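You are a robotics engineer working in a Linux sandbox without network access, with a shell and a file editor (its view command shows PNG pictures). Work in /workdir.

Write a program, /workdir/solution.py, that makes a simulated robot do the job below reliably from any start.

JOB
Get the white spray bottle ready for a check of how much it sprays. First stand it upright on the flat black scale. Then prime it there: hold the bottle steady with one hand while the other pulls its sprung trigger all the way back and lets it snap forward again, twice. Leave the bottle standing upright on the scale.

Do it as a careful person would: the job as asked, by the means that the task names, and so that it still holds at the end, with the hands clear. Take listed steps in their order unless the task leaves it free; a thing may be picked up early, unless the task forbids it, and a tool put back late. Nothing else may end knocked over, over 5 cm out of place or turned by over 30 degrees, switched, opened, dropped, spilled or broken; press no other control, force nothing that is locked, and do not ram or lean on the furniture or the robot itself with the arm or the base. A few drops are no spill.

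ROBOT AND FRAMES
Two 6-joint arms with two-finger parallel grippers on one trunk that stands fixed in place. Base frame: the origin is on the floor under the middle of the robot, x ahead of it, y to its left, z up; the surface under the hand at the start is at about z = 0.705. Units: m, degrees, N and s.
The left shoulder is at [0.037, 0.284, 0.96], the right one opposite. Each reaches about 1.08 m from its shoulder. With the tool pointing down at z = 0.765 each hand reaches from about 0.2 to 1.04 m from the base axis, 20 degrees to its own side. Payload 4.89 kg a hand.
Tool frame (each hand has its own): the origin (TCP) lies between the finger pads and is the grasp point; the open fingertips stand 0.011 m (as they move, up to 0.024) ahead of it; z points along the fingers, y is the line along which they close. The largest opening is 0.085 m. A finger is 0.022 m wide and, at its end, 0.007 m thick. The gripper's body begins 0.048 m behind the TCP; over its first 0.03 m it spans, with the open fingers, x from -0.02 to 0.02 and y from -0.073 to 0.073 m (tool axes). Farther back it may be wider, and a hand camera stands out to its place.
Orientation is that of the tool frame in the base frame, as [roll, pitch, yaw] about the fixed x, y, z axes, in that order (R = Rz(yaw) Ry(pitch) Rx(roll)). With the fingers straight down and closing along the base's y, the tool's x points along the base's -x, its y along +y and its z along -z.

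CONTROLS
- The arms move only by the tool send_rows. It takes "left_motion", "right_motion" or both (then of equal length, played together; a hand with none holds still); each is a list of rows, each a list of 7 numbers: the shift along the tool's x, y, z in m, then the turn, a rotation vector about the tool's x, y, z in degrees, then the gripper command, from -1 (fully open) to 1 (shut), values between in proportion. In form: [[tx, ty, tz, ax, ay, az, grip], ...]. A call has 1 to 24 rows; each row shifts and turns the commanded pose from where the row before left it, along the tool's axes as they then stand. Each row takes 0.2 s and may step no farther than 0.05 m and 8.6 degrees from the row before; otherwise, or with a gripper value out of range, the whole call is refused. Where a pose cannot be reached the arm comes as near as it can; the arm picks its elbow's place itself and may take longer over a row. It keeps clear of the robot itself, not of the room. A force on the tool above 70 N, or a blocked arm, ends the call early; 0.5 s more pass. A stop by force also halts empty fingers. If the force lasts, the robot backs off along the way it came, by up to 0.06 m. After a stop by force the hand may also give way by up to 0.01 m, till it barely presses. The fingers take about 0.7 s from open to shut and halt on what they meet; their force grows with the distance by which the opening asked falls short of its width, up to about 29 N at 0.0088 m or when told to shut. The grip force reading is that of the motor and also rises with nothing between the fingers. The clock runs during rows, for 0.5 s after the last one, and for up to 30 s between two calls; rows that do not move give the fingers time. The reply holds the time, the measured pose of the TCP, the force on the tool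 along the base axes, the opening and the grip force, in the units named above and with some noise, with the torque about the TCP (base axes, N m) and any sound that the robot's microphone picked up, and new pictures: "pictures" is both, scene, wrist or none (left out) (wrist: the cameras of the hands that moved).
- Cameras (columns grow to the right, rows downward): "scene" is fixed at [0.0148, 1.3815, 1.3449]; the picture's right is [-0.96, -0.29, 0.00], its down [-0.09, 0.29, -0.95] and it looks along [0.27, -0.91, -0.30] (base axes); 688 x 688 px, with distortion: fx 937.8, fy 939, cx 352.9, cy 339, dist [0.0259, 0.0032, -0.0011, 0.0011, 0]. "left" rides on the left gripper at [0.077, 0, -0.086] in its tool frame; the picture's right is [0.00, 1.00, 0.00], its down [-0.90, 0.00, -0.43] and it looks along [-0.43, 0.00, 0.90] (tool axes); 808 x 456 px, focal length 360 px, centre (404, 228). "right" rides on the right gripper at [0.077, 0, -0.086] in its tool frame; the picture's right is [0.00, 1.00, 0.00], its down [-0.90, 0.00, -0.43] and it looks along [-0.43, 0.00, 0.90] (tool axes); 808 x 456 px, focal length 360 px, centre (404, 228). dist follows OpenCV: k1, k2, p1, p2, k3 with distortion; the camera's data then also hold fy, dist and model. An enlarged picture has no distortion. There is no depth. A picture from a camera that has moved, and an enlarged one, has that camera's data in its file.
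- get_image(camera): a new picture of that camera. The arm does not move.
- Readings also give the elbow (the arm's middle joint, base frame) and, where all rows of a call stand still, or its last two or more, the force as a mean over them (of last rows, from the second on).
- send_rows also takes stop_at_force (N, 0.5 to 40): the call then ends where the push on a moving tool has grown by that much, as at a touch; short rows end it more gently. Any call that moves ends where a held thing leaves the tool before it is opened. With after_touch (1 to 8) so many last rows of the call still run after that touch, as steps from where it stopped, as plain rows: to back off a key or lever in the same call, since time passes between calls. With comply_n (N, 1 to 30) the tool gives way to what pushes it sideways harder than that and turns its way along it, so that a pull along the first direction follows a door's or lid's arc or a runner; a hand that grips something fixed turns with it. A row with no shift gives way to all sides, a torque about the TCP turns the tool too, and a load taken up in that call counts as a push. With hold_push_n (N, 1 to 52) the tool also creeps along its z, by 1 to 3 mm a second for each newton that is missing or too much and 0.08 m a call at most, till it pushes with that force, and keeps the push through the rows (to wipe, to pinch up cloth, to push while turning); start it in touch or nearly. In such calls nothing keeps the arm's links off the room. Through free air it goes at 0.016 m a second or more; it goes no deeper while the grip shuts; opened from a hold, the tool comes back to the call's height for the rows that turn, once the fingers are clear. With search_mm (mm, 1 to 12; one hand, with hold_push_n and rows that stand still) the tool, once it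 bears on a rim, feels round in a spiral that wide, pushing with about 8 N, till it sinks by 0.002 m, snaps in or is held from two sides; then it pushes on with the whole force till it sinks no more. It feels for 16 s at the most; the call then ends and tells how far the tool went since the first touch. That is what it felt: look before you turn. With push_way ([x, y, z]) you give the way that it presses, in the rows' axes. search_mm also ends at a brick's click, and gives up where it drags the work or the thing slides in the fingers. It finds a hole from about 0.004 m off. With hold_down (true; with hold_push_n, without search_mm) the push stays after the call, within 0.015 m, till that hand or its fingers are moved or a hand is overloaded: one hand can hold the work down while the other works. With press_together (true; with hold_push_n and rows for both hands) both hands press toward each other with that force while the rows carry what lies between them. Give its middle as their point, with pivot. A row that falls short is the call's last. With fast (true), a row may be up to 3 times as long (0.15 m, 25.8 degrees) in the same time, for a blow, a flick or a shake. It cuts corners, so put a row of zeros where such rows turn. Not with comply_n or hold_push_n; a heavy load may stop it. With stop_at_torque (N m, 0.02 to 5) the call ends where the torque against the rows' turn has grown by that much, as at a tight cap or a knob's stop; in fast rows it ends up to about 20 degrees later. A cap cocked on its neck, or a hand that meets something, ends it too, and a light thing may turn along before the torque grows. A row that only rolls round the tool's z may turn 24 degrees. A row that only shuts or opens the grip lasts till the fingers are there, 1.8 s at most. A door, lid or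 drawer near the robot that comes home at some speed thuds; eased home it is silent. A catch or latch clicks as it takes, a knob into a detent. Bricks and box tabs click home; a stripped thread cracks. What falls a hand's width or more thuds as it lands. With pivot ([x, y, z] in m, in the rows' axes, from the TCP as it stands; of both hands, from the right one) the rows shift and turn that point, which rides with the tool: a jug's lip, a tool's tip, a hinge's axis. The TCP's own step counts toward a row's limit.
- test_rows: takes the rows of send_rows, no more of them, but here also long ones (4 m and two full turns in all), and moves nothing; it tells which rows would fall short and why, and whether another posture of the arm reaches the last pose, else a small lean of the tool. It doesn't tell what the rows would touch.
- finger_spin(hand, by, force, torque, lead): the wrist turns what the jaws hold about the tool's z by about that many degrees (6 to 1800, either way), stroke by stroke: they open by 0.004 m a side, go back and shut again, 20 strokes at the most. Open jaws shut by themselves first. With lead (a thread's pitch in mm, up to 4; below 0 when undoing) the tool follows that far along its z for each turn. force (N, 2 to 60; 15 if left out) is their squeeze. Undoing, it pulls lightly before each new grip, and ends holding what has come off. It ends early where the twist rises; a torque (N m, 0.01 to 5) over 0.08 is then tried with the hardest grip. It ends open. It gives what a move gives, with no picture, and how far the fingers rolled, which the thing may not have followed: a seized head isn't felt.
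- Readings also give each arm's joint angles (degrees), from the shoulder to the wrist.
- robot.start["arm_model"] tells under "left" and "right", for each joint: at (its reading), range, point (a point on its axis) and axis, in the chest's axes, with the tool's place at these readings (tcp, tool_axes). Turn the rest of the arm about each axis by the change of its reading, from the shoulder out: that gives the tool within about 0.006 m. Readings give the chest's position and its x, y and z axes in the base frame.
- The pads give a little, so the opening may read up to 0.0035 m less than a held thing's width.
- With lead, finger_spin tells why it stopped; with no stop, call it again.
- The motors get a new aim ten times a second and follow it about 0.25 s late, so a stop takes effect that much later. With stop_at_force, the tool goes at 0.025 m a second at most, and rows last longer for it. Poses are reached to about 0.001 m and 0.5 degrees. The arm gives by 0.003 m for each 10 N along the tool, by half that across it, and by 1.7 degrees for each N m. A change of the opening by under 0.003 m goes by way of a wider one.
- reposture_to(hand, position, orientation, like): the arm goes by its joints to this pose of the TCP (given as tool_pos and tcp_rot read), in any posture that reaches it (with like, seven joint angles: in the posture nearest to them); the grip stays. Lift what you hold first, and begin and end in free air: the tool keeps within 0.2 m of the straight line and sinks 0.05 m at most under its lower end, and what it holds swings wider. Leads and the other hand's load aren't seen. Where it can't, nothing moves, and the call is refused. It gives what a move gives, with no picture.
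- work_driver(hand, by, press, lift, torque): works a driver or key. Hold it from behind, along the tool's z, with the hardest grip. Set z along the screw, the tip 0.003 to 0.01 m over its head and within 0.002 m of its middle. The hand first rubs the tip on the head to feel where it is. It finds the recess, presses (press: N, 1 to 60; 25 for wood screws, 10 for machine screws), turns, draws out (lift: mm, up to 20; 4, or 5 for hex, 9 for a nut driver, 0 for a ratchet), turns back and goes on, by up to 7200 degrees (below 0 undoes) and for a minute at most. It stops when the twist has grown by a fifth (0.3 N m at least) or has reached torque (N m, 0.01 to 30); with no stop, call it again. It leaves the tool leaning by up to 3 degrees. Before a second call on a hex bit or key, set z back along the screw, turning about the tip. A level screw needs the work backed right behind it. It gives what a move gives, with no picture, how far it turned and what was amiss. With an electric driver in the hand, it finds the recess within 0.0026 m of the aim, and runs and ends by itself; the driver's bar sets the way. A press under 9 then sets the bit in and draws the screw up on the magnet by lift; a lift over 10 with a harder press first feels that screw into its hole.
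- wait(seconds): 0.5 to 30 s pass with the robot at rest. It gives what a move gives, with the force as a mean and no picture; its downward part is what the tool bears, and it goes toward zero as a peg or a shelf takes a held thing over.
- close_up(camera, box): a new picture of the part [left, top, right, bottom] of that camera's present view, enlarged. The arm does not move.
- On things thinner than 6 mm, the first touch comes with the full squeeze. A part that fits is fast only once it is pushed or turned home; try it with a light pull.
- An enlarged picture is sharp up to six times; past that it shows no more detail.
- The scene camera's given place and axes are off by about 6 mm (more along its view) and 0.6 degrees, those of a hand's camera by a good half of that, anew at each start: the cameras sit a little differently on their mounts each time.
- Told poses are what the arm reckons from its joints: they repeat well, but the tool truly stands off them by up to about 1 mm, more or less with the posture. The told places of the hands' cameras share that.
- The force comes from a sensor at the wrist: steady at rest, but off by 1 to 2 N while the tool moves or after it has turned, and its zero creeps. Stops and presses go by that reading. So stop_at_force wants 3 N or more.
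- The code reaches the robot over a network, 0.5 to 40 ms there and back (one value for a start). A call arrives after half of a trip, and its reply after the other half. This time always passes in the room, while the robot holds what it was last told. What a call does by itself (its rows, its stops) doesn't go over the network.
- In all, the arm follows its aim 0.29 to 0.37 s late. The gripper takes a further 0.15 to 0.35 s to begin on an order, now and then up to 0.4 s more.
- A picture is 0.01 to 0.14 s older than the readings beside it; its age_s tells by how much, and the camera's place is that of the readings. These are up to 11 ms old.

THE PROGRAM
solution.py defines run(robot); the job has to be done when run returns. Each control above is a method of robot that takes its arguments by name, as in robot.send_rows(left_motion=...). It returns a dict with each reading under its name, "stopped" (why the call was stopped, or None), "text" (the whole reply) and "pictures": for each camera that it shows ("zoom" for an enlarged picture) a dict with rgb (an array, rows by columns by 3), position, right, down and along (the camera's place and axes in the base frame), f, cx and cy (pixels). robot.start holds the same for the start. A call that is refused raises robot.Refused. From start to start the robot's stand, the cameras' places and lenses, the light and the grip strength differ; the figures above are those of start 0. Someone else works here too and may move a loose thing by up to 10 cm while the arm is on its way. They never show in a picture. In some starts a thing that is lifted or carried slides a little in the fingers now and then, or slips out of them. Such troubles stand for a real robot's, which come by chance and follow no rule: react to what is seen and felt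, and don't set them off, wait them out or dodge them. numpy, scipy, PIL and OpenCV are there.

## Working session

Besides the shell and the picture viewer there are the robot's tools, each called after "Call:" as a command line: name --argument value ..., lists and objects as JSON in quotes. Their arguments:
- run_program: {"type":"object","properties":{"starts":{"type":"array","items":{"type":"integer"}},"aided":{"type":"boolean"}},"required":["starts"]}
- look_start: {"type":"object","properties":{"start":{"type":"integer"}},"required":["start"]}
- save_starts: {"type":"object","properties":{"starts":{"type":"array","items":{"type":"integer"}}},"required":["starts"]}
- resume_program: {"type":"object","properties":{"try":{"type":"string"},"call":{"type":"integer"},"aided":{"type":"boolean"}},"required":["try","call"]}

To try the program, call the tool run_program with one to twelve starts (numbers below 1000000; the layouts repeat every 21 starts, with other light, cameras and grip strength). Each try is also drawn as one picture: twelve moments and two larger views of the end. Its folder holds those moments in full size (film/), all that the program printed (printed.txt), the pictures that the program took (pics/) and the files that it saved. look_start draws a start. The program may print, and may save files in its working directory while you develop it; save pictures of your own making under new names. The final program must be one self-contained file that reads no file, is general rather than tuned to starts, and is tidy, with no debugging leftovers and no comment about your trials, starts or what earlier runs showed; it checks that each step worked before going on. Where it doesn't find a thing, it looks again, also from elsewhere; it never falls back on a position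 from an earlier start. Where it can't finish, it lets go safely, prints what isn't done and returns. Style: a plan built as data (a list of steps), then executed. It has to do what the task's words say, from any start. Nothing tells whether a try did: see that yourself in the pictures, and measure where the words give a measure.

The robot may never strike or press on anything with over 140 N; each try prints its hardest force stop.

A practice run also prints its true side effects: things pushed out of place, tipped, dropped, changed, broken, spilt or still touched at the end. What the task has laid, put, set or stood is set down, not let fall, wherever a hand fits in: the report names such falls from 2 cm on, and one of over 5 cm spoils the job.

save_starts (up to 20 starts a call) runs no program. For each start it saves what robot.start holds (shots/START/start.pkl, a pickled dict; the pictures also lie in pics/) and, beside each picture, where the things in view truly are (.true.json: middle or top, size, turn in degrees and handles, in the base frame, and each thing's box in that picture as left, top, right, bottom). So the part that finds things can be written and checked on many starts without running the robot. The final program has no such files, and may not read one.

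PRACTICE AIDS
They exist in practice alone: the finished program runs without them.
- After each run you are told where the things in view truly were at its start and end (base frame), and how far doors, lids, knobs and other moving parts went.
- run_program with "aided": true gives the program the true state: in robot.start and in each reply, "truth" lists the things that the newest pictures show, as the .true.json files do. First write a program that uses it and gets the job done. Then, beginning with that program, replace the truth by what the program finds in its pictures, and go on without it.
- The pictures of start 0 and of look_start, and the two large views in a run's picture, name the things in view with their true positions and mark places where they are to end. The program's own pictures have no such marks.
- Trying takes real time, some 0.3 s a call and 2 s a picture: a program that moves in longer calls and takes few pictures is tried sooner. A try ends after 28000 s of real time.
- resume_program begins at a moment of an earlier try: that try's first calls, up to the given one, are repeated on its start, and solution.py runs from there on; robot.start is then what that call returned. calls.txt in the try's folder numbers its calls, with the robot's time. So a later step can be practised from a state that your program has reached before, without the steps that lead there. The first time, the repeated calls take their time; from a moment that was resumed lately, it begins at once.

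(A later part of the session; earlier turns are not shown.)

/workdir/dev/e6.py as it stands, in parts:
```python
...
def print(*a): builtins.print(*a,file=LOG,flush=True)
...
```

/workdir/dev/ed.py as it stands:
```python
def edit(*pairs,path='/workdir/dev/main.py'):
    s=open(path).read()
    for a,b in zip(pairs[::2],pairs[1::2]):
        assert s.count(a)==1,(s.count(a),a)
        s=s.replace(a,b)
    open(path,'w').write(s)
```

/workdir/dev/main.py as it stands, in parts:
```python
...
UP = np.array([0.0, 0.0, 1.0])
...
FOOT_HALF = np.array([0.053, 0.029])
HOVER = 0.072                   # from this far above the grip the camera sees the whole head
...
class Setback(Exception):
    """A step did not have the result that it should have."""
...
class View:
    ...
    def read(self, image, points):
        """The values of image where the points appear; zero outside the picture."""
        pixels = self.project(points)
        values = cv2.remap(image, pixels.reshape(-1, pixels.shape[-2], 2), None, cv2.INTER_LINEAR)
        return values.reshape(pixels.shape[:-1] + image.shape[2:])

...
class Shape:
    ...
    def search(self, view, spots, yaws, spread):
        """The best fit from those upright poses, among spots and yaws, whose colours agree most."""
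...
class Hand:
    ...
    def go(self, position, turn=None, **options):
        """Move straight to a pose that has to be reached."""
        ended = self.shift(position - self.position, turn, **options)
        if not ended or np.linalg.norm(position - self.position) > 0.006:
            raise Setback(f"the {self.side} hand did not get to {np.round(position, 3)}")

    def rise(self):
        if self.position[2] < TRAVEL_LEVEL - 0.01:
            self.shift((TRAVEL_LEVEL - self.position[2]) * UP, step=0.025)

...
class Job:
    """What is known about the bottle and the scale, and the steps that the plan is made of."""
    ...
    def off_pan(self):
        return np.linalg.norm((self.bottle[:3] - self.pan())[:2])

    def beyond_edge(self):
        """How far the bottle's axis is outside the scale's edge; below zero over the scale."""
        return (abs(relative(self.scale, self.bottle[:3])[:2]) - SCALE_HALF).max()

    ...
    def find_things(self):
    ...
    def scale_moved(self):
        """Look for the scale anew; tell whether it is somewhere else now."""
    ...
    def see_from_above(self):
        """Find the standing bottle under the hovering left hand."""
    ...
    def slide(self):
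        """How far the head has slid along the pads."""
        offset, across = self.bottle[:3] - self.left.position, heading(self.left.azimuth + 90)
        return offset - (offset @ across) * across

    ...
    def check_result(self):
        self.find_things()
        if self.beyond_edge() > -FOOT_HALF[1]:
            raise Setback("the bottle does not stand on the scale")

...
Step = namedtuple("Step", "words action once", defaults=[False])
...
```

Call:
run_program --starts '[9,17]' --aided true

```text
start 9: the program ran to its end; ended at 102 s after 75 calls; force stops 0; side effects: none; picture: runs/011_start9/film.png
truly, at the start (base frame, m): spray bottle middle [0.433, -0.1, 0.84], turned -180.0 degrees; kitchen scale pan top [0.627, 0.135, 0.723], turned 90.0 degrees; spray bottle trigger middle [0.469, -0.1, 0.93], turned to -0.0 degrees (shut 0.0, open 20.0); press lever middle [0.597, 0.399, 0.947], turned to -0.0 degrees (shut 0.0, open 110.0); press ram middle [0.63, 0.35, 0.86], slid to -0.0 (shut 0.0, open 0.048); lock barrel middle [0.632, -0.369, 0.717], turned -155.0 degrees; lock barrel middle [0.63, -0.346, 0.717], turned 43.0 degrees; lock barrel middle [0.609, -0.371, 0.716], turned -9.0 degrees; lock barrel middle [0.614, -0.328, 0.717], turned -152.0 degrees; lock barrel middle [0.603, -0.35, 0.716], turned 108.0 degrees; lock barrel middle [0.572, -0.364, 0.717], turned -129.0 degrees; kitchen scale middle [0.645, 0.135, 0.714], turned 90.0 degrees; kitchen scale tare button middle [0.731, 0.19, 0.724], slid to -0.0 (shut 0.0, open 0.002); white parts tray middle [0.582, -0.275, 0.712], turned 90.0 degrees; lock plunger middle [0.632, -0.234, 0.714], turned 177.0 degrees; lock plunger middle [0.619, -0.212, 0.714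], turned -112.0 degrees
truly, at the end (base frame, m): spray bottle middle [0.626, 0.126, 0.858], turned 135.0 degrees; kitchen scale pan top [0.627, 0.135, 0.723], turned 90.0 degrees; spray bottle trigger middle [0.652, 0.1, 0.948], turned to -0.0 degrees (shut 0.0, open 20.0); press lever middle [0.597, 0.399, 0.947], turned to -0.0 degrees (shut 0.0, open 110.0); press ram middle [0.63, 0.35, 0.86], slid to -0.0 (shut 0.0, open 0.048); kitchen scale middle [0.645, 0.135, 0.714], turned 90.0 degrees; lock barrel middle [0.572, -0.364, 0.717], turned -129.0 degrees; kitchen scale tare button middle [0.731, 0.19, 0.724], slid to -0.0 (shut 0.0, open 0.002); lock barrel middle [0.609, -0.371, 0.716], turned -9.0 degrees; lock barrel middle [0.603, -0.35, 0.716], turned 108.0 degrees; lock barrel middle [0.614, -0.328, 0.717], turned -152.0 degrees; lock barrel middle [0.632, -0.369, 0.717], turned -155.0 degrees; lock barrel middle [0.63, -0.346, 0.717], turned 43.0 degrees; cord lock middle [0.564, -0.024, 0.718], turned 40.0 degrees; white parts tray middle [0.582, -0.275, 0.712], turned 90.0 degrees; cord lock middle [0.62, -0.048, 0.718], turned -20.0 degrees
truly, parts that move: spray bottle trigger turns from 0 (shut) to 20 (open) degrees: -0 at the start, -0 to 20 on the way, -0 at the end; press lever turns from 0 (shut) to 110 (open) degrees: -0 at the start, -0 to -0 on the way, -0 at the end; press ram slides from 0 (shut) to 48 (open) mm: -0 at the start, -0 to -0 on the way, -0 at the end; kitchen scale tare button slides from 0 (shut) to 2 (open) mm: -0 at the start, -0 to -0 on the way, -0 at the end; cord lock button slides from 0 (shut) to 4 (open) mm: -0 at the start, -0 to -0 on the way, -0 at the end
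Done: the bottle stands on the scale and is primed with two pulls.

start 17: the program ran to its end; ended at 119 s after 89 calls; force stops 0; side effects: none; picture: runs/011_start17/film.png
truly, at the start (base frame, m): spray bottle middle [0.383, -0.1, 0.84], turned -180.0 degrees; kitchen scale pan top [0.577, 0.135, 0.723], turned 90.0 degrees; spray bottle trigger middle [0.419, -0.1, 0.93], turned to -0.0 degrees (shut 0.0, open 20.0); press lever middle [0.547, 0.399, 0.947], turned to -0.0 degrees (shut 0.0, open 110.0); press ram middle [0.58, 0.35, 0.86], slid to -0.0 (shut 0.0, open 0.048); lock barrel middle [0.58, -0.346, 0.717], turned 43.0 degrees; lock barrel middle [0.582, -0.369, 0.717], turned -155.0 degrees; lock barrel middle [0.564, -0.328, 0.717], turned -152.0 degrees; lock barrel middle [0.559, -0.371, 0.716], turned -9.0 degrees; lock barrel middle [0.553, -0.35, 0.716], turned 108.0 degrees; lock barrel middle [0.522, -0.364, 0.717], turned -129.0 degrees; lock plunger middle [0.582, -0.234, 0.714], turned 177.0 degrees; white parts tray middle [0.532, -0.275, 0.712], turned 90.0 degrees; lock plunger middle [0.569, -0.212, 0.714], turned -112.0 degrees; lock plunger middle [0.579, -0.191, 0.714], turned -136.0 degrees; lock plunger middle [0.545, -0.204, 0.714], turned -98.0 degrees
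truly, at the end (base frame, m): spray bottle middle [0.573, 0.127, 0.858], turned 137.0 degrees; spray bottle trigger middle [0.6, 0.102, 0.948], turned to -0.0 degrees (shut 0.0, open 20.0); press lever middle [0.547, 0.399, 0.947], turned to -0.0 degrees (shut 0.0, open 110.0); press ram middle [0.58, 0.35, 0.86], slid to -0.0 (shut 0.0, open 0.048); kitchen scale middle [0.595, 0.135, 0.714], turned 90.0 degrees; lock barrel middle [0.522, -0.364, 0.717], turned -129.0 degrees; lock barrel middle [0.559, -0.371, 0.716], turned -9.0 degrees; lock barrel middle [0.553, -0.35, 0.716], turned 108.0 degrees; kitchen scale tare button middle [0.681, 0.19, 0.724], slid to -0.0 (shut 0.0, open 0.002); lock barrel middle [0.582, -0.369, 0.717], turned -155.0 degrees; lock barrel middle [0.564, -0.328, 0.717], turned -152.0 degrees; lock barrel middle [0.58, -0.346, 0.717], turned 43.0 degrees; white parts tray middle [0.532, -0.275, 0.712], turned 90.0 degrees; cord lock middle [0.514, -0.024, 0.718], turned 40.0 degrees; cord lock button middle [0.522, -0.033, 0.715], slid to -0.0 (shut 0.0, open 0.004); cord lock middle [0.57, -0.048, 0.718], turned -20.0 degrees
truly, parts that move: spray bottle trigger turns from 0 (shut) to 20 (open) degrees: -0 at the start, -0 to 20 on the way, -0 at the end; press lever turns from 0 (shut) to 110 (open) degrees: -0 at the start, -0 to -0 on the way, -0 at the end; press ram slides from 0 (shut) to 48 (open) mm: -0 at the start, -0 to -0 on the way, -0 at the end; kitchen scale tare button slides from 0 (shut) to 2 (open) mm: -0 at the start, -0 to -0 on the way, -0 at the end; cord lock button slides from 0 (shut) to 4 (open) mm: -0 at the start, -0 to -0 on the way, -0 at the end
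Done: the bottle stands on the scale and is primed with two pulls.
```

```bash
cd /workdir; cat runs/011_start17/log.txt | sed 's/, / /g' | sed -n '13,200p' | sed 's/see_in_hand  B\[[^]]*\]/sih/'
```

```text
18.5 l [384 -100 958] az0 F[0.4 -0.0 0.1] o24.0   | b[383 -100 0] y-180 t0
## carry it over the scale
    sih [0.2 0.2 0.6] q0.54 c0.35 slide[0 -1 1] foot1 load0.1 
20.0 l [385 -100 970] az0 F[0.1 0.2 -8.5] o24.0   | b[383 -100 12] y-180 t0
    sih [0.2 0.2 0.7] q0.54 c0.35 slide[-1 -1 1] foot14 load8.7 
21.9 l [388 -88 971] az-9 F[0.3 -0.2 -7.5] o24.0 row 5 (left hand): FORCE  | b[385 -88 5] y171 t0
    sih [-9.1 0.2 0.6] q0.55 c0.50 slide[-2 -1 -6] foot6 load7.7 
  REGRIP
23.7 l [388 -89 965] az-9 F[0.0 -0.1 -5.6] o24.0 row 5 (left hand): FORCE  | b[385 -89 0] y171 t0
24.6 l [387 -89 965] az-9 F[1.1 -0.8 -1.3] o24.0   | b[385 -89 0] y171 t0
27.2 l [387 -88 965] az-9 F[-0.2 -0.4 -0.9] o31.6   | b[384 -88 0] y171 t0
    sih [-9.2 0.1 0.4] q0.58 c0.50 slide[-2 -1 -7] foot1 load1.1 
28.6 l [386 -88 957] az-9 F[0.0 -0.1 0.2] o31.6   | b[384 -88 0] y171 t0
    sih [-9.2 0.4 0.5] q0.58 c0.36 slide[0 -1 2] foot0 load0.0 
30.9 l [386 -88 957] az-9 F[-0.4 -0.2 0.2] o24.0   | b[384 -88 0] y171 t0
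    sih [-9.2 0.3 0.5] q0.55 c0.35 slide[-1 -1 2] foot1 load-0.0 
32.3 l [386 -89 970] az-9 F[-0.1 0.1 -7.8] o24.0   | b[384 -89 13] y171 t0
    sih [-9.2 0.2 0.5] q0.55 c0.35 slide[-1 -1 2] foot14 load8.0 
35.8 l [396 -35 970] az-57 F[1.3 -0.6 -6.4] o24.0   | b[395 -33 13] y123 t1
    sih [-57.0 1.0 1.1] q0.55 c0.36 slide[-1 0 1] foot13 load6.6 
39.3 l [407 20 970] az-91 F[0.8 -0.4 -7.0] o24.0   | b[406 21 6] y90 t0
    sih [-90.4 0.0 0.3] q0.58 c0.45 slide[-1 1 -5] foot6 load7.2 
40.5 l [407 20 975] az-91 F[0.9 -0.3 -7.6] o24.0   | b[406 20 11] y90 t0
    sih [-90.3 0.0 0.3] q0.58 c0.47 slide[-1 1 -5] foot12 load7.8 
43.9 l [418 74 975] az-91 F[-0.2 -0.2 -7.4] o24.0   | b[417 74 11] y90 t0
    sih [-90.3 -0.0 0.2] q0.58 c0.48 slide[-1 2 -5] foot12 load7.6 
47.4 l [428 128 975] az-91 F[-0.5 0.0 -7.7] o24.0   | b[428 129 12] y90 t0
    sih [-90.4 0.3 0.7] q0.54 c0.46 slide[-1 2 -5] foot13 load7.9 
    scale_moved  S[592 126 723] [-0.9 0.0 0.0] q0.71 c0.94 False
    sih [-90.4 0.3 0.7] q0.54 c0.45 slide[-1 1 -5] foot12 load7.9 
49.4 l [429 128 989] az-90 F[-0.1 0.4 -8.2] o24.0   | b[428 129 25] y90 t0
    sih [-90.4 0.3 0.7] q0.54 c0.46 slide[-1 2 -5] foot26 load8.4 
52.1 l [464 127 990] az-91 F[-0.2 -0.1 -7.5] o24.0   | b[463 128 26] y89 t0
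    sih [-90.7 0.5 0.4] q0.53 c0.46 slide[-1 1 -5] foot26 load7.7 
54.7 l [499 127 989] az-90 F[0.5 0.2 -7.6] o24.0   | b[498 128 25] y90 t0
    sih [-90.1 0.6 0.6] q0.52 c0.47 slide[-2 2 -5] foot26 load7.8 
57.4 l [535 126 988] az-91 F[-0.7 -0.3 -7.8] o24.0   | b[534 127 25] y89 t0
    sih [-90.6 0.4 0.5] q0.51 c0.47 slide[-1 1 -5] foot26 load8.0 
    sih [-90.6 0.3 0.5] q0.51 c0.47 slide[-1 1 -4] foot26 load8.0 
60.4 l [574 126 989] az-43 F[-0.9 0.6 -9.1] o24.0   | b[573 127 25] y137 t0
    sih [-42.7 0.2 0.6] q0.51 c0.47 slide[-1 0 -5] foot26 load9.3 
    scale_moved  S[592 127 723] [-1.1 0.0 0.0] q0.55 c0.89 False
## set it down on the pan
62.5 l [575 126 982] az-43 F[0.4 0.4 -5.1] o24.0 row 5 (left hand): FORCE  | b[573 127 18] y137 t0
63.4 l [575 126 982] az-43 F[0.1 0.7 -2.9] o24.0   | b[573 127 18] y137 t0
    sih [-42.7 0.2 0.6] q0.52 c0.48 slide[-2 0 -5] foot19 load3.1 
## let it stand
66.8 l [575 126 982] az-43 F[0.2 0.2 -0.6] o85.2   | b[573 127 18] y137 t0
68.3 l [574 126 1052] az-43 F[0.0 0.5 -0.3] o85.2   | b[573 127 18] y137 t0
    see_from_above  B[574 127 973] [-42.6 0.0 0.0] q0.48 c0.62 
## hold it steady
69.6 l [574 126 1049] az-43 F[0.4 0.4 0.3] o85.2   | b[573 127 18] y137 t0
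    see_from_above  B[574 127 973] [-43.2 0.0 0.0] q0.49 c0.60 
71.3 l [574 126 1016] az-43 F[0.2 0.4 0.2] o85.2   | b[573 127 18] y137 t0
73.6 l [573 127 977] az-43 F[-0.2 -0.1 -0.2] o85.2   | b[573 127 18] y137 t0
    see_between_fingers  B[573 126 974] [-42.9 0.0 0.0] q0.51 c0.40 
76.1 l [573 127 976] az-43 F[-0.4 -0.1 -0.1] o24.0   | b[573 127 18] y137 t0
77.0 l [573 127 976] az-43 F[-0.4 -0.2 2.5] o24.0   | b[573 127 18] y137 t0
## bring the other hand to the trigger
79.8 r [532 -33 974] az47 F[1.5 0.1 -1.9] o0.0   | b[573 127 18] y137 t0
81.5 r [596 37 935] az47 F[1.5 0.1 -2.4] o0.0   | b[573 127 18] y137 t0
84.0 r [627 69 934] az47 F[0.4 0.2 -0.3] o0.0   | b[573 127 18] y137 t0
## pull the trigger all the way back
85.5 r [626 70 933] az47 F[-0.1 0.1 -0.1] o0.0   | b[573 127 18] y137 t0
88.7 r [611 84 934] az47 F[0.7 -0.9 -0.4] o0.0 row 13 (right hand): FORCE  | b[573 127 18] y137 t0
90.6 r [605 90 932] az47 F[7.3 -6.4 -3.1] o0.0  heard: click  | b[571 129 18] y137 t0 TRIG 11.3
92.1 r [604 92 932] az47 F[7.5 -7.5 -4.2] o0.0   | b[571 129 18] y137 t0 TRIG 15.2
93.7 r [601 94 932] az47 F[8.8 -7.8 -4.6] o0.0   | b[571 129 18] y137 t0 TRIG 19.6
95.2 r [600 95 932] az46 F[12.3 -10.0 -4.7] o0.0   | b[570 130 18] y137 t0 TRIG 20.0
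## let it snap forward
96.1 r [640 58 933] az47 F[0.2 0.0 -0.2] o0.0   | b[573 127 18] y137 t0
## pull the trigger a second time
98.0 r [627 69 935] az47 F[0.4 0.1 -0.1] o0.0   | b[573 127 18] y137 t0
101.2 r [611 85 934] az47 F[-0.1 -0.2 0.1] o0.0 row 13 (right hand): FORCE  | b[572 128 18] y137 t0
103.2 r [605 90 933] az47 F[7.0 -6.8 -4.1] o0.0  heard: click  | b[572 129 18] y137 t0 TRIG 11.2
104.7 r [603 92 932] az47 F[7.7 -7.6 -4.2] o0.0   | b[571 129 18] y137 t0 TRIG 16.3
106.2 r [601 93 932] az47 F[8.2 -8.9 -4.8] o0.0   | b[571 129 18] y137 t0 TRIG 19.8
107.7 r [600 94 932] az46 F[12.3 -11.8 -4.5] o0.0   | b[570 130 18] y137 t0 TRIG 20.0
## let it snap forward a second time
108.7 r [639 58 934] az47 F[-0.1 -0.1 0.2] o0.0   | b[573 127 18] y137 t0
## take that hand away
110.6 r [558 -29 955] az47 F[0.3 -0.2 0.0] o0.0   | b[573 127 18] y137 t0
113.5 r [469 -400 1102] az90 F[0.9 -1.0 0.1] o85.2   | b[573 127 18] y137 t0
## leave the bottle standing
116.0 l [573 127 976] az-43 F[0.0 -0.0 -0.4] o84.8   | b[573 127 18] y137 t0
117.5 l [573 127 1048] az-43 F[0.2 0.3 -0.6] o84.8   | b[573 127 18] y137 t0
    see_from_above  B[574 127 972] [-43.0 0.0 0.0] q0.48 c0.62 
## see it upright on the scale with the hands clear
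119.2 l [573 128 1105] az-43 F[0.1 0.3 -0.6] o84.8   | b[573 127 18] y137 t0
    find_things  B[575 153 967] [-37.5 0.0 0.0] q0.49 c1.00 S[592 127 723] [-1.6 0.0 0.0] q0.56 c0.93 
```

View /workdir/runs/011_start17/film.png

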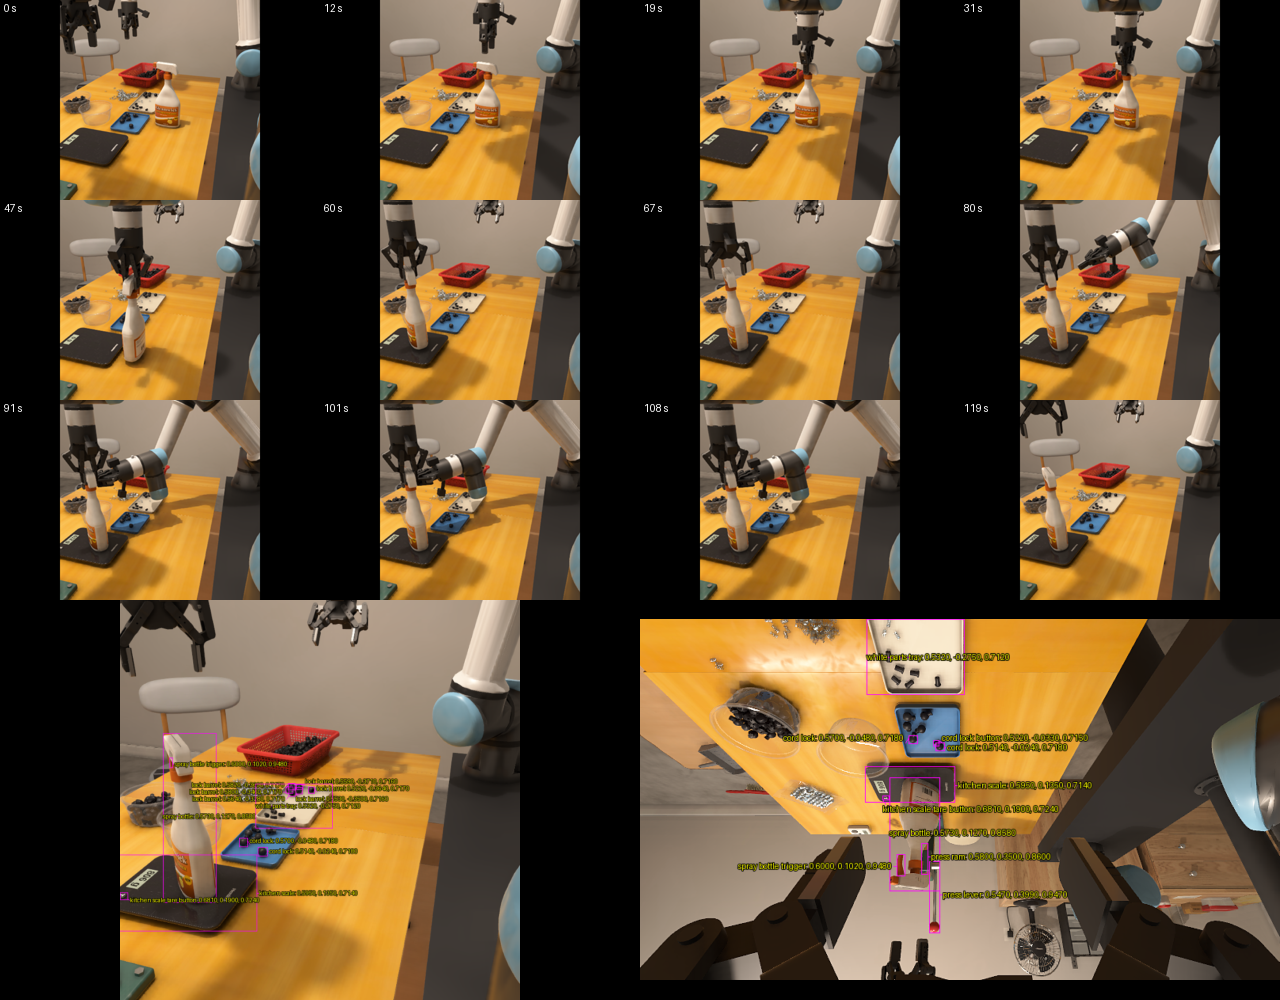

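```bash
cd /workdir; python3 - <<'E'
import sys; sys.path.insert(0,'dev')
from ed import edit
edit('''        self.left.go(self.left.position + HOVER * UP, step=0.02)
        self.see_from_above()
        if self.off_pan() > 0.025:
''','''        self.left.go(self.left.position + HOVER * UP, step=0.02)
        self.check_standing()

    def check_standing(self):
        self.see_from_above()
        if self.off_pan() > 0.025:
''','''    def check_result(self):
        self.find_things()
        if self.beyond_edge() > -FOOT_HALF[1]:
            raise Setback("the bottle does not stand on the scale")
''','''    def stand_back(self):
        self.left.rise()
        self.scale_moved()
        self.check_standing()
''','''    Step("see it upright on the scale, with the hands clear", Job.check_result),''','''    Step("lift the hand clear and see the bottle upright on the scale", Job.stand_back),''')
E
cat > dev/sm.py <<'E'
import sys,re,glob,numpy as np
for d in sorted(glob.glob(f'/workdir/runs/{sys.argv[1]}_*'),key=lambda s:int(s.split('start')[1])):
    L=open(d+'/log.txt').read().split('\n')
    def q(k): 
        v=[(float(a),float(b)) for l in L if k in l for a,b in re.findall(r'q([-\d.]+) c([\d.]+)',l)]
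        return '%.2f/%.2f'%tuple(np.min(v,0)) if v else '-'
    sl=[re.search(r'slide(\[.*?\]) foot(-?\d+)',L[i-1]) for i,l in enumerate(L) if 'REGRIP' in l]
    pulls=[]
    for i,l in enumerate(L):
        if l.startswith('## let it snap'):
            F=[np.hypot(*eval(re.search(r'F(\[.*?\])',x)[1])[:2]) for x in L[i-3:i]]; pulls.append('/'.join('%.1f'%f for f in F))
    print(d.split('_')[-1],'find',q('find_things'),'scale',q('scale_moved'),'above',q('from_above'),'btw',q('between')[:4],'hand',q('in_hand')[:4],'regrips',[m[1].replace(', ',' ')+m[2] for m in sl],'clut',sum('cluttered' in l for l in L),'clicks',sum('click' in l for l in L),pulls,'restarts',sum('## find' in l for l in L)-1,{h for l in L for h in re.findall(r'heard: (?!click)\w+|out of reach',l)} or '')
E
cat dev/main.py dev/debug.py > solution.py
```

```text
(no output)
```

Call:
run_program --starts '[100,101,102,103,104,105,106,107]'

```text
start 100: the program ran to its end; ended at 112 s after 87 calls; force stops 0; side effects: none; picture: runs/012_start100/film.png
truly, at the start (base frame, m): spray bottle middle [0.383, -0.05, 0.84], turned -180.0 degrees; kitchen scale pan top [0.577, 0.185, 0.723], turned 90.0 degrees; spray bottle trigger middle [0.419, -0.05, 0.93], turned to -0.0 degrees (shut 0.0, open 20.0); press lever middle [0.547, 0.449, 0.947], turned to -0.0 degrees (shut 0.0, open 110.0); press ram middle [0.58, 0.4, 0.86], slid to -0.0 (shut 0.0, open 0.048); lock plunger middle [0.582, -0.184, 0.714], turned 177.0 degrees; lock plunger middle [0.569, -0.162, 0.714], turned -112.0 degrees; lock plunger middle [0.579, -0.141, 0.714], turned -136.0 degrees; lock plunger middle [0.545, -0.154, 0.714], turned -98.0 degrees; lock plunger middle [0.557, -0.133, 0.714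], turned 129.0 degrees; lock barrel middle [0.564, -0.278, 0.717], turned -152.0 degrees; white parts tray middle [0.532, -0.225, 0.712], turned 90.0 degrees; lock plunger middle [0.508, -0.138, 0.714], turned -177.0 degrees; lock barrel middle [0.58, -0.296, 0.717], turned 43.0 degrees; cord lock middle [0.572, -0.062, 0.718], turned -120.0 degrees; lock barrel middle [0.553, -0.3, 0.716], turned 108.0 degrees
truly, at the end (base frame, m): spray bottle middle [0.576, 0.179, 0.858], turned 141.0 degrees; kitchen scale pan top [0.577, 0.185, 0.723], turned 90.0 degrees; spray bottle trigger middle [0.604, 0.156, 0.948], turned to -0.0 degrees (shut 0.0, open 20.0); press lever middle [0.547, 0.449, 0.947], turned to -0.0 degrees (shut 0.0, open 110.0); press ram middle [0.58, 0.4, 0.86], slid to -0.0 (shut 0.0, open 0.048); kitchen scale middle [0.595, 0.185, 0.714], turned 90.0 degrees; lock barrel middle [0.522, -0.314, 0.717], turned -129.0 degrees; lock barrel middle [0.559, -0.321, 0.716], turned -9.0 degrees; kitchen scale tare button middle [0.681, 0.24, 0.724], slid to -0.0 (shut 0.0, open 0.002); lock barrel middle [0.553, -0.3, 0.716], turned 108.0 degrees; lock barrel middle [0.582, -0.319, 0.717], turned -155.0 degrees; lock barrel middle [0.58, -0.296, 0.717], turned 43.0 degrees; lock barrel middle [0.564, -0.278, 0.717], turned -152.0 degrees; cord lock middle [0.514, 0.026, 0.718], turned 40.0 degrees; cord lock middle [0.57, 0.002, 0.718], turned -20.0 degrees; cord lock button middle [0.522, 0.017, 0.715], slid to -0.0 (shut 0.0, open 0.004)
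truly, parts that move: spray bottle trigger turns from 0 (shut) to 20 (open) degrees: -0 at the start, -0 to 20 on the way, -0 at the end; press lever turns from 0 (shut) to 110 (open) degrees: -0 at the start, -0 to -0 on the way, -0 at the end; press ram slides from 0 (shut) to 48 (open) mm: -0 at the start, -0 to -0 on the way, -0 at the end; kitchen scale tare button slides from 0 (shut) to 2 (open) mm: -0 at the start, -0 to -0 on the way, -0 at the end; cord lock button slides from 0 (shut) to 4 (open) mm: -0 at the start, -0 to -0 on the way, -0 at the end
Done: the bottle stands on the scale and is primed with two pulls.

start 101: the program ran to its end; ended at 100 s after 77 calls; force stops 0; side effects: none; picture: runs/012_start101/film.png
truly, at the start (base frame, m): spray bottle middle [0.383, -0.1, 0.84], turned -180.0 degrees; kitchen scale pan top [0.577, 0.135, 0.723], turned 90.0 degrees; spray bottle trigger middle [0.419, -0.1, 0.93], turned to -0.0 degrees (shut 0.0, open 20.0); press lever middle [0.547, 0.399, 0.947], turned to -0.0 degrees (shut 0.0, open 110.0); press ram middle [0.58, 0.35, 0.86], slid to -0.0 (shut 0.0, open 0.048); lock barrel middle [0.564, -0.328, 0.717], turned -152.0 degrees; lock barrel middle [0.58, -0.346, 0.717], turned 43.0 degrees; lock barrel middle [0.553, -0.35, 0.716], turned 108.0 degrees; lock barrel middle [0.582, -0.369, 0.717], turned -155.0 degrees; lock barrel middle [0.559, -0.371, 0.716], turned -9.0 degrees; lock barrel middle [0.522, -0.364, 0.717], turned -129.0 degrees; white parts tray middle [0.532, -0.275, 0.712], turned 90.0 degrees; lock plunger middle [0.582, -0.234, 0.714], turned 177.0 degrees; lock plunger middle [0.569, -0.212, 0.714], turned -112.0 degrees; lock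 plunger middle [0.545, -0.204, 0.714], turned -98.0 degrees; lock plunger middle [0.579, -0.191, 0.714], turned -136.0 degrees
truly, at the end (base frame, m): spray bottle middle [0.576, 0.141, 0.858], turned 137.0 degrees; kitchen scale pan top [0.577, 0.135, 0.723], turned 90.0 degrees; spray bottle trigger middle [0.603, 0.117, 0.948], turned to -0.0 degrees (shut 0.0, open 20.0); press lever middle [0.547, 0.399, 0.947], turned to -0.0 degrees (shut 0.0, open 110.0); press ram middle [0.58, 0.35, 0.86], slid to -0.0 (shut 0.0, open 0.048); lock barrel middle [0.522, -0.364, 0.717], turned -129.0 degrees; kitchen scale middle [0.595, 0.135, 0.714], turned 90.0 degrees; lock barrel middle [0.559, -0.371, 0.716], turned -9.0 degrees; lock barrel middle [0.553, -0.35, 0.716], turned 108.0 degrees; kitchen scale tare button middle [0.681, 0.19, 0.724], slid to -0.0 (shut 0.0, open 0.002); lock barrel middle [0.582, -0.369, 0.717], turned -155.0 degrees; lock barrel middle [0.564, -0.328, 0.717], turned -152.0 degrees; lock barrel middle [0.58, -0.346, 0.717], turned 43.0 degrees; white parts tray middle [0.532, -0.275, 0.712], turned 90.0 degrees; cord lock middle [0.514, -0.024, 0.718], turned 40.0 degrees; cord lock button middle [0.522, -0.033, 0.715], slid to -0.0 (shut 0.0, open 0.004)
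truly, parts that move: spray bottle trigger turns from 0 (shut) to 20 (open) degrees: -0 at the start, -0 to 20 on the way, -0 at the end; press lever turns from 0 (shut) to 110 (open) degrees: -0 at the start, -0 to -0 on the way, -0 at the end; press ram slides from 0 (shut) to 48 (open) mm: -0 at the start, -0 to -0 on the way, -0 at the end; kitchen scale tare button slides from 0 (shut) to 2 (open) mm: -0 at the start, -0 to -0 on the way, -0 at the end; cord lock button slides from 0 (shut) to 4 (open) mm: -0 at the start, -0 to -0 on the way, -0 at the end
Done: the bottle stands on the scale and is primed with two pulls.

start 102: the program ran to its end; ended at 106 s after 80 calls; force stops 0; side effects: none; picture: runs/012_start102/film.png
truly, at the start (base frame, m): spray bottle middle [0.383, -0.1, 0.84], turned 180.0 degrees; kitchen scale pan top [0.577, 0.135, 0.723], turned 90.0 degrees; spray bottle trigger middle [0.419, -0.1, 0.93], turned to -0.0 degrees (shut 0.0, open 20.0); press lever middle [0.547, 0.399, 0.947], turned to -0.0 degrees (shut 0.0, open 110.0); press ram middle [0.58, 0.35, 0.86], slid to -0.0 (shut 0.0, open 0.048); lock plunger middle [0.582, -0.234, 0.714], turned 177.0 degrees; lock plunger middle [0.569, -0.212, 0.714], turned -112.0 degrees; lock barrel middle [0.564, -0.328, 0.717], turned -152.0 degrees; lock plunger middle [0.579, -0.191, 0.714], turned -136.0 degrees; lock plunger middle [0.545, -0.204, 0.714], turned -98.0 degrees; lock plunger middle [0.557, -0.183, 0.714], turned 129.0 degrees; lock barrel middle [0.58, -0.346, 0.717], turned 43.0 degrees; white parts tray middle [0.532, -0.275, 0.712], turned 90.0 degrees; lock barrel middle [0.553, -0.35, 0.716], turned 108.0 degrees; lock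 plunger middle [0.508, -0.188, 0.714], turned -177.0 degrees; lock barrel middle [0.582, -0.369, 0.717], turned -155.0 degrees
truly, at the end (base frame, m): spray bottle middle [0.579, 0.13, 0.858], turned 137.0 degrees; kitchen scale pan top [0.577, 0.135, 0.723], turned 90.0 degrees; spray bottle trigger middle [0.605, 0.105, 0.948], turned to -0.0 degrees (shut 0.0, open 20.0); press lever middle [0.547, 0.399, 0.947], turned to -0.0 degrees (shut 0.0, open 110.0); press ram middle [0.58, 0.35, 0.86], slid to -0.0 (shut 0.0, open 0.048); lock barrel middle [0.522, -0.364, 0.717], turned -129.0 degrees; kitchen scale middle [0.595, 0.135, 0.714], turned 90.0 degrees; lock barrel middle [0.559, -0.371, 0.716], turned -9.0 degrees; lock barrel middle [0.553, -0.35, 0.716], turned 108.0 degrees; kitchen scale tare button middle [0.681, 0.19, 0.724], slid to -0.0 (shut 0.0, open 0.002); lock barrel middle [0.582, -0.369, 0.717], turned -155.0 degrees; lock barrel middle [0.564, -0.328, 0.717], turned -152.0 degrees; lock barrel middle [0.58, -0.346, 0.717], turned 43.0 degrees; white parts tray middle [0.532, -0.275, 0.712], turned 90.0 degrees; cord lock middle [0.514, -0.024, 0.718], turned 40.0 degrees; cord lock button middle [0.522, -0.033, 0.715], slid to -0.0 (shut 0.0, open 0.004)
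truly, parts that move: spray bottle trigger turns from 0 (shut) to 20 (open) degrees: -0 at the start, -0 to 20 on the way, -0 at the end; press lever turns from 0 (shut) to 110 (open) degrees: -0 at the start, -0 to -0 on the way, -0 at the end; press ram slides from 0 (shut) to 48 (open) mm: -0 at the start, -0 to -0 on the way, -0 at the end; kitchen scale tare button slides from 0 (shut) to 2 (open) mm: -0 at the start, -0 to -0 on the way, -0 at the end; cord lock button slides from 0 (shut) to 4 (open) mm: -0 at the start, -0 to -0 on the way, -0 at the end
Done: the bottle stands on the scale and is primed with two pulls.

start 103: the program ran to its end; ended at 119 s after 95 calls; force stops 0; side effects: none; picture: runs/012_start103/film.png
truly, at the start (base frame, m): spray bottle middle [0.383, -0.1, 0.84], turned -180.0 degrees; kitchen scale pan top [0.577, 0.135, 0.723], turned 90.0 degrees; spray bottle trigger middle [0.419, -0.1, 0.93], turned to -0.0 degrees (shut 0.0, open 20.0); press lever middle [0.547, 0.399, 0.947], turned to -0.0 degrees (shut 0.0, open 110.0); press ram middle [0.58, 0.35, 0.86], slid to -0.0 (shut 0.0, open 0.048); lock barrel middle [0.582, -0.369, 0.717], turned -155.0 degrees; lock barrel middle [0.58, -0.346, 0.717], turned 43.0 degrees; lock barrel middle [0.564, -0.328, 0.717], turned -152.0 degrees; lock barrel middle [0.559, -0.371, 0.716], turned -9.0 degrees; lock barrel middle [0.553, -0.35, 0.716], turned 108.0 degrees; lock barrel middle [0.522, -0.364, 0.717], turned -129.0 degrees; lock plunger middle [0.582, -0.234, 0.714], turned 177.0 degrees; lock plunger middle [0.754, -0.557, 0.713], turned 110.0 degrees; lock plunger middle [0.735, -0.562, 0.713], turned 150.0 degrees; kitchen scale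 tare button middle [0.681, 0.19, 0.724], slid to -0.0 (shut 0.0, open 0.002); parts basket middle [0.673, -0.607, 0.742], turned 83.0 degrees
truly, at the end (base frame, m): spray bottle middle [0.579, 0.129, 0.858], turned 137.0 degrees; kitchen scale pan top [0.577, 0.135, 0.723], turned 90.0 degrees; spray bottle trigger middle [0.606, 0.104, 0.948], turned to -0.0 degrees (shut 0.0, open 20.0); press lever middle [0.547, 0.399, 0.947], turned to -0.0 degrees (shut 0.0, open 110.0); press ram middle [0.58, 0.35, 0.86], slid to -0.0 (shut 0.0, open 0.048); lock barrel middle [0.522, -0.364, 0.717], turned -129.0 degrees; kitchen scale middle [0.595, 0.135, 0.714], turned 90.0 degrees; lock barrel middle [0.559, -0.371, 0.716], turned -9.0 degrees; lock barrel middle [0.553, -0.35, 0.716], turned 108.0 degrees; kitchen scale tare button middle [0.681, 0.19, 0.724], slid to -0.0 (shut 0.0, open 0.002); lock barrel middle [0.582, -0.369, 0.717], turned -155.0 degrees; lock barrel middle [0.564, -0.328, 0.717], turned -152.0 degrees; lock barrel middle [0.58, -0.346, 0.717], turned 43.0 degrees; white parts tray middle [0.532, -0.275, 0.712], turned 90.0 degrees; cord lock middle [0.514, -0.024, 0.718], turned 40.0 degrees; cord lock middle [0.57, -0.048, 0.718], turned -20.0 degrees
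truly, parts that move: spray bottle trigger turns from 0 (shut) to 20 (open) degrees: -0 at the start, -0 to 20 on the way, -0 at the end; press lever turns from 0 (shut) to 110 (open) degrees: -0 at the start, -0 to -0 on the way, -0 at the end; press ram slides from 0 (shut) to 48 (open) mm: -0 at the start, -0 to -0 on the way, -0 at the end; kitchen scale tare button slides from 0 (shut) to 2 (open) mm: -0 at the start, -0 to -0 on the way, -0 at the end; cord lock button slides from 0 (shut) to 4 (open) mm: -0 at the start, -0 to -0 on the way, -0 at the end
Done: the bottle stands on the scale and is primed with two pulls.

start 104: the program ran to its end; ended at 114 s after 89 calls; force stops 0; side effects: none; picture: runs/012_start104/film.png
truly, at the start (base frame, m): spray bottle middle [0.383, -0.1, 0.84], turned 180.0 degrees; kitchen scale pan top [0.577, 0.135, 0.723], turned 90.0 degrees; spray bottle trigger middle [0.419, -0.1, 0.93], turned to -0.0 degrees (shut 0.0, open 20.0); press lever middle [0.547, 0.399, 0.947], turned to -0.0 degrees (shut 0.0, open 110.0); press ram middle [0.58, 0.35, 0.86], slid to -0.0 (shut 0.0, open 0.048); lock plunger middle [0.582, -0.234, 0.714], turned 177.0 degrees; lock plunger middle [0.569, -0.212, 0.714], turned -112.0 degrees; lock spring middle [0.562, -0.264, 0.711], turned 23.0 degrees; lock spring coils middle [0.564, -0.268, 0.711], slid to 0.0 (shut 0.0, open 0.007); lock spring coils middle [0.582, -0.268, 0.711], slid to 0.0 (shut 0.0, open 0.007); lock spring middle [0.58, -0.272, 0.711], turned 160.0 degrees; lock spring coils middle [0.573, -0.281, 0.711], slid to 0.0 (shut 0.0, open 0.007); lock spring middle [0.571, -0.285, 0.711], turned 157.0 degrees; lock plunger middle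 [0.545, -0.204, 0.714], turned -98.0 degrees; lock barrel middle [0.564, -0.328, 0.717], turned -152.0 degrees; lock plunger middle [0.579, -0.191, 0.714], turned -136.0 degrees
truly, at the end (base frame, m): spray bottle middle [0.573, 0.136, 0.858], turned 138.0 degrees; kitchen scale pan top [0.577, 0.135, 0.723], turned 90.0 degrees; spray bottle trigger middle [0.6, 0.111, 0.948], turned to -0.0 degrees (shut 0.0, open 20.0); press lever middle [0.547, 0.399, 0.947], turned to -0.0 degrees (shut 0.0, open 110.0); press ram middle [0.58, 0.35, 0.86], slid to -0.0 (shut 0.0, open 0.048); kitchen scale middle [0.595, 0.135, 0.714], turned 90.0 degrees; lock barrel middle [0.522, -0.364, 0.717], turned -129.0 degrees; lock barrel middle [0.559, -0.371, 0.716], turned -9.0 degrees; lock barrel middle [0.553, -0.35, 0.716], turned 108.0 degrees; kitchen scale tare button middle [0.681, 0.19, 0.724], slid to -0.0 (shut 0.0, open 0.002); lock barrel middle [0.582, -0.369, 0.717], turned -155.0 degrees; lock barrel middle [0.564, -0.328, 0.717], turned -152.0 degrees; lock barrel middle [0.58, -0.346, 0.717], turned 43.0 degrees; lock spring coils middle [0.527, -0.291, 0.711], slid to 0.0 (shut 0.0, open 0.007); lock spring middle [0.531, -0.293, 0.711], turned -118.0 degrees; white parts tray middle [0.532, -0.275, 0.712], turned 90.0 degrees
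truly, parts that move: spray bottle trigger turns from 0 (shut) to 20 (open) degrees: -0 at the start, -0 to 20 on the way, -0 at the end; press lever turns from 0 (shut) to 110 (open) degrees: -0 at the start, -0 to -0 on the way, -0 at the end; press ram slides from 0 (shut) to 48 (open) mm: -0 at the start, -0 to -0 on the way, -0 at the end; lock spring coils slides from 0 (shut) to 7 (open) mm: 0 at the start, 0 to 0 on the way, 0 at the end; kitchen scale tare button slides from 0 (shut) to 2 (open) mm: -0 at the start, -0 to -0 on the way, -0 at the end; cord lock button slides from 0 (shut) to 4 (open) mm: -0 at the start, -0 to -0 on the way, -0 at the end
Done: the bottle stands on the scale and is primed with two pulls.

start 105: the program ran to its end; ended at 121 s after 94 calls; force stops 0; side effects: none; picture: runs/012_start105/film.png
truly, at the start (base frame, m): spray bottle middle [0.433, -0.1, 0.84], turned 180.0 degrees; kitchen scale pan top [0.627, 0.135, 0.723], turned 90.0 degrees; spray bottle trigger middle [0.469, -0.1, 0.93], turned to -0.0 degrees (shut 0.0, open 20.0); press lever middle [0.597, 0.399, 0.947], turned to -0.0 degrees (shut 0.0, open 110.0); press ram middle [0.63, 0.35, 0.86], slid to -0.0 (shut 0.0, open 0.048); lock barrel middle [0.614, -0.328, 0.717], turned -152.0 degrees; lock barrel middle [0.63, -0.346, 0.717], turned 43.0 degrees; lock plunger middle [0.632, -0.234, 0.714], turned 177.0 degrees; lock barrel middle [0.603, -0.35, 0.716], turned 108.0 degrees; lock plunger middle [0.619, -0.212, 0.714], turned -112.0 degrees; lock barrel middle [0.632, -0.369, 0.717], turned -155.0 degrees; white parts tray middle [0.582, -0.275, 0.712], turned 90.0 degrees; lock barrel middle [0.609, -0.371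, 0.716], turned -9.0 degrees; lock plunger middle [0.595, -0.204, 0.714], turned -98.0 degrees; lock plunger middle [0.629, -0.191, 0.714], turned -136.0 degrees; lock barrel middle [0.572, -0.364, 0.717], turned -129.0 degrees
truly, at the end (base frame, m): spray bottle middle [0.625, 0.124, 0.858], turned 134.0 degrees; kitchen scale pan top [0.627, 0.135, 0.723], turned 90.0 degrees; spray bottle trigger middle [0.651, 0.098, 0.948], turned to -0.0 degrees (shut 0.0, open 20.0); press lever middle [0.597, 0.399, 0.947], turned to -0.0 degrees (shut 0.0, open 110.0); press ram middle [0.63, 0.35, 0.86], slid to -0.0 (shut 0.0, open 0.048); kitchen scale middle [0.645, 0.135, 0.714], turned 90.0 degrees; lock barrel middle [0.572, -0.364, 0.717], turned -129.0 degrees; kitchen scale tare button middle [0.731, 0.19, 0.724], slid to -0.0 (shut 0.0, open 0.002); lock barrel middle [0.609, -0.371, 0.716], turned -9.0 degrees; lock barrel middle [0.603, -0.35, 0.716], turned 108.0 degrees; lock barrel middle [0.614, -0.328, 0.717], turned -152.0 degrees; lock barrel middle [0.632, -0.369, 0.717], turned -155.0 degrees; cord lock middle [0.564, -0.024, 0.718], turned 40.0 degrees; lock barrel middle [0.63, -0.346, 0.717], turned 43.0 degrees; cord lock middle [0.62, -0.048, 0.718], turned -20.0 degrees; cord lock button middle [0.572, -0.033, 0.715], slid to -0.0 (shut 0.0, open 0.004)
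truly, parts that move: spray bottle trigger turns from 0 (shut) to 20 (open) degrees: -0 at the start, -0 to 20 on the way, -0 at the end; press lever turns from 0 (shut) to 110 (open) degrees: -0 at the start, -0 to -0 on the way, -0 at the end; press ram slides from 0 (shut) to 48 (open) mm: -0 at the start, -0 to -0 on the way, -0 at the end; kitchen scale tare button slides from 0 (shut) to 2 (open) mm: -0 at the start, -0 to -0 on the way, -0 at the end; cord lock button slides from 0 (shut) to 4 (open) mm: -0 at the start, -0 to -0 on the way, -0 at the end
Done: the bottle stands on the scale and is primed with two pulls.

start 106: the program ran to its end; ended at 101 s after 78 calls; force stops 0; side effects: none; picture: runs/012_start106/film.png
truly, at the start (base frame, m): spray bottle middle [0.383, -0.05, 0.84], turned 180.0 degrees; kitchen scale pan top [0.577, 0.185, 0.723], turned 90.0 degrees; spray bottle trigger middle [0.419, -0.05, 0.93], turned to -0.0 degrees (shut 0.0, open 20.0); press lever middle [0.547, 0.449, 0.947], turned to -0.0 degrees (shut 0.0, open 110.0); press ram middle [0.58, 0.4, 0.86], slid to -0.0 (shut 0.0, open 0.048); lock plunger middle [0.545, -0.154, 0.714], turned -98.0 degrees; lock plunger middle [0.569, -0.162, 0.714], turned -112.0 degrees; lock plunger middle [0.557, -0.133, 0.714], turned 129.0 degrees; lock plunger middle [0.508, -0.138, 0.714], turned -177.0 degrees; lock plunger middle [0.579, -0.141, 0.714], turned -136.0 degrees; lock plunger middle [0.582, -0.184, 0.714], turned 177.0 degrees; cord lock middle [0.538, -0.064, 0.718], turned -70.0 degrees; white parts tray middle [0.532, -0.225, 0.712], turned 90.0 degrees; cord lock button middle [0.527, -0.068, 0.715], slid to -0.0 (shut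 0.0, open 0.004); cord lock middle [0.572, -0.062, 0.718], turned -120.0 degrees; cord lock button middle [0.562, -0.056, 0.715], slid to -0.0 (shut 0.0, open 0.004)
truly, at the end (base frame, m): spray bottle middle [0.581, 0.177, 0.858], turned 140.0 degrees; kitchen scale pan top [0.577, 0.185, 0.723], turned 90.0 degrees; spray bottle trigger middle [0.609, 0.153, 0.948], turned to -0.0 degrees (shut 0.0, open 20.0); press lever middle [0.547, 0.449, 0.947], turned to -0.0 degrees (shut 0.0, open 110.0); press ram middle [0.58, 0.4, 0.86], slid to -0.0 (shut 0.0, open 0.048); kitchen scale middle [0.595, 0.185, 0.714], turned 90.0 degrees; lock barrel middle [0.522, -0.314, 0.717], turned -129.0 degrees; kitchen scale tare button middle [0.681, 0.24, 0.724], slid to -0.0 (shut 0.0, open 0.002); lock barrel middle [0.559, -0.321, 0.716], turned -9.0 degrees; lock barrel middle [0.553, -0.3, 0.716], turned 108.0 degrees; lock barrel middle [0.582, -0.319, 0.717], turned -155.0 degrees; lock barrel middle [0.58, -0.296, 0.717], turned 43.0 degrees; lock barrel middle [0.564, -0.278, 0.717], turned -152.0 degrees; cord lock middle [0.514, 0.026, 0.718], turned 40.0 degrees; cord lock middle [0.57, 0.002, 0.718], turned -20.0 degrees; cord lock button middle [0.522, 0.017, 0.715], slid to -0.0 (shut 0.0, open 0.004)
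truly, parts that move: spray bottle trigger turns from 0 (shut) to 20 (open) degrees: -0 at the start, -0 to 20 on the way, -0 at the end; press lever turns from 0 (shut) to 110 (open) degrees: -0 at the start, -0 to -0 on the way, -0 at the end; press ram slides from 0 (shut) to 48 (open) mm: -0 at the start, -0 to -0 on the way, -0 at the end; cord lock button slides from 0 (shut) to 4 (open) mm: -0 at the start, -0 to -0 on the way, -0 at the end; kitchen scale tare button slides from 0 (shut) to 2 (open) mm: -0 at the start, -0 to -0 on the way, -0 at the end
Done: the bottle stands on the scale and is primed with two pulls.

start 107: the program ran to its end; ended at 102 s after 77 calls; force stops 0; side effects: none; picture: runs/012_start107/film.png
truly, at the start (base frame, m): spray bottle middle [0.383, -0.1, 0.84], turned 180.0 degrees; kitchen scale pan top [0.577, 0.135, 0.723], turned 90.0 degrees; spray bottle trigger middle [0.419, -0.1, 0.93], turned to -0.0 degrees (shut 0.0, open 20.0); press lever middle [0.547, 0.399, 0.947], turned to -0.0 degrees (shut 0.0, open 110.0); press ram middle [0.58, 0.35, 0.86], slid to -0.0 (shut 0.0, open 0.048); lock barrel middle [0.564, -0.328, 0.717], turned -152.0 degrees; lock barrel middle [0.522, -0.364, 0.717], turned -129.0 degrees; lock barrel middle [0.553, -0.35, 0.716], turned 108.0 degrees; lock barrel middle [0.58, -0.346, 0.717], turned 43.0 degrees; kitchen scale middle [0.595, 0.135, 0.714], turned 90.0 degrees; lock barrel middle [0.559, -0.371, 0.716], turned -9.0 degrees; lock spring middle [0.571, -0.285, 0.711], turned 157.0 degrees; lock spring coils middle [0.564, -0.268, 0.711], slid to 0.0 (shut 0.0, open 0.007); lock spring coils middle [0.573, -0.281, 0.711], slid to 0.0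 (shut 0.0, open 0.007); lock spring middle [0.562, -0.264, 0.711], turned 23.0 degrees; lock barrel middle [0.582, -0.369, 0.717], turned -155.0 degrees
truly, at the end (base frame, m): spray bottle middle [0.573, 0.133, 0.858], turned 137.0 degrees; kitchen scale pan top [0.577, 0.135, 0.723], turned 90.0 degrees; spray bottle trigger middle [0.6, 0.108, 0.948], turned to -0.0 degrees (shut 0.0, open 20.0); press lever middle [0.547, 0.399, 0.947], turned to -0.0 degrees (shut 0.0, open 110.0); press ram middle [0.58, 0.35, 0.86], slid to -0.0 (shut 0.0, open 0.048); lock barrel middle [0.522, -0.364, 0.717], turned -129.0 degrees; kitchen scale middle [0.595, 0.135, 0.714], turned 90.0 degrees; lock barrel middle [0.559, -0.371, 0.716], turned -9.0 degrees; lock barrel middle [0.553, -0.35, 0.716], turned 108.0 degrees; lock barrel middle [0.582, -0.369, 0.717], turned -155.0 degrees; kitchen scale tare button middle [0.681, 0.19, 0.724], slid to -0.0 (shut 0.0, open 0.002); lock barrel middle [0.564, -0.328, 0.717], turned -152.0 degrees; lock barrel middle [0.58, -0.346, 0.717], turned 43.0 degrees; white parts tray middle [0.532, -0.275, 0.712], turned 90.0 degrees; lock spring middle [0.571, -0.285, 0.711], turned 157.0 degrees; lock spring coils middle [0.573, -0.281, 0.711], slid to 0.0 (shut 0.0, open 0.007)
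truly, parts that move: spray bottle trigger turns from 0 (shut) to 20 (open) degrees: -0 at the start, -0 to 20 on the way, -0 at the end; press lever turns from 0 (shut) to 110 (open) degrees: -0 at the start, -0 to -0 on the way, -0 at the end; press ram slides from 0 (shut) to 48 (open) mm: -0 at the start, -0 to -0 on the way, -0 at the end; lock spring coils slides from 0 (shut) to 7 (open) mm: 0 at the start, 0 to 0 on the way, 0 at the end; kitchen scale tare button slides from 0 (shut) to 2 (open) mm: -0 at the start, -0 to -0 on the way, -0 at the end; cord lock button slides from 0 (shut) to 4 (open) mm: -0 at the start, -0 to -0 on the way, -0 at the end
Done: the bottle stands on the scale and is primed with two pulls.
```

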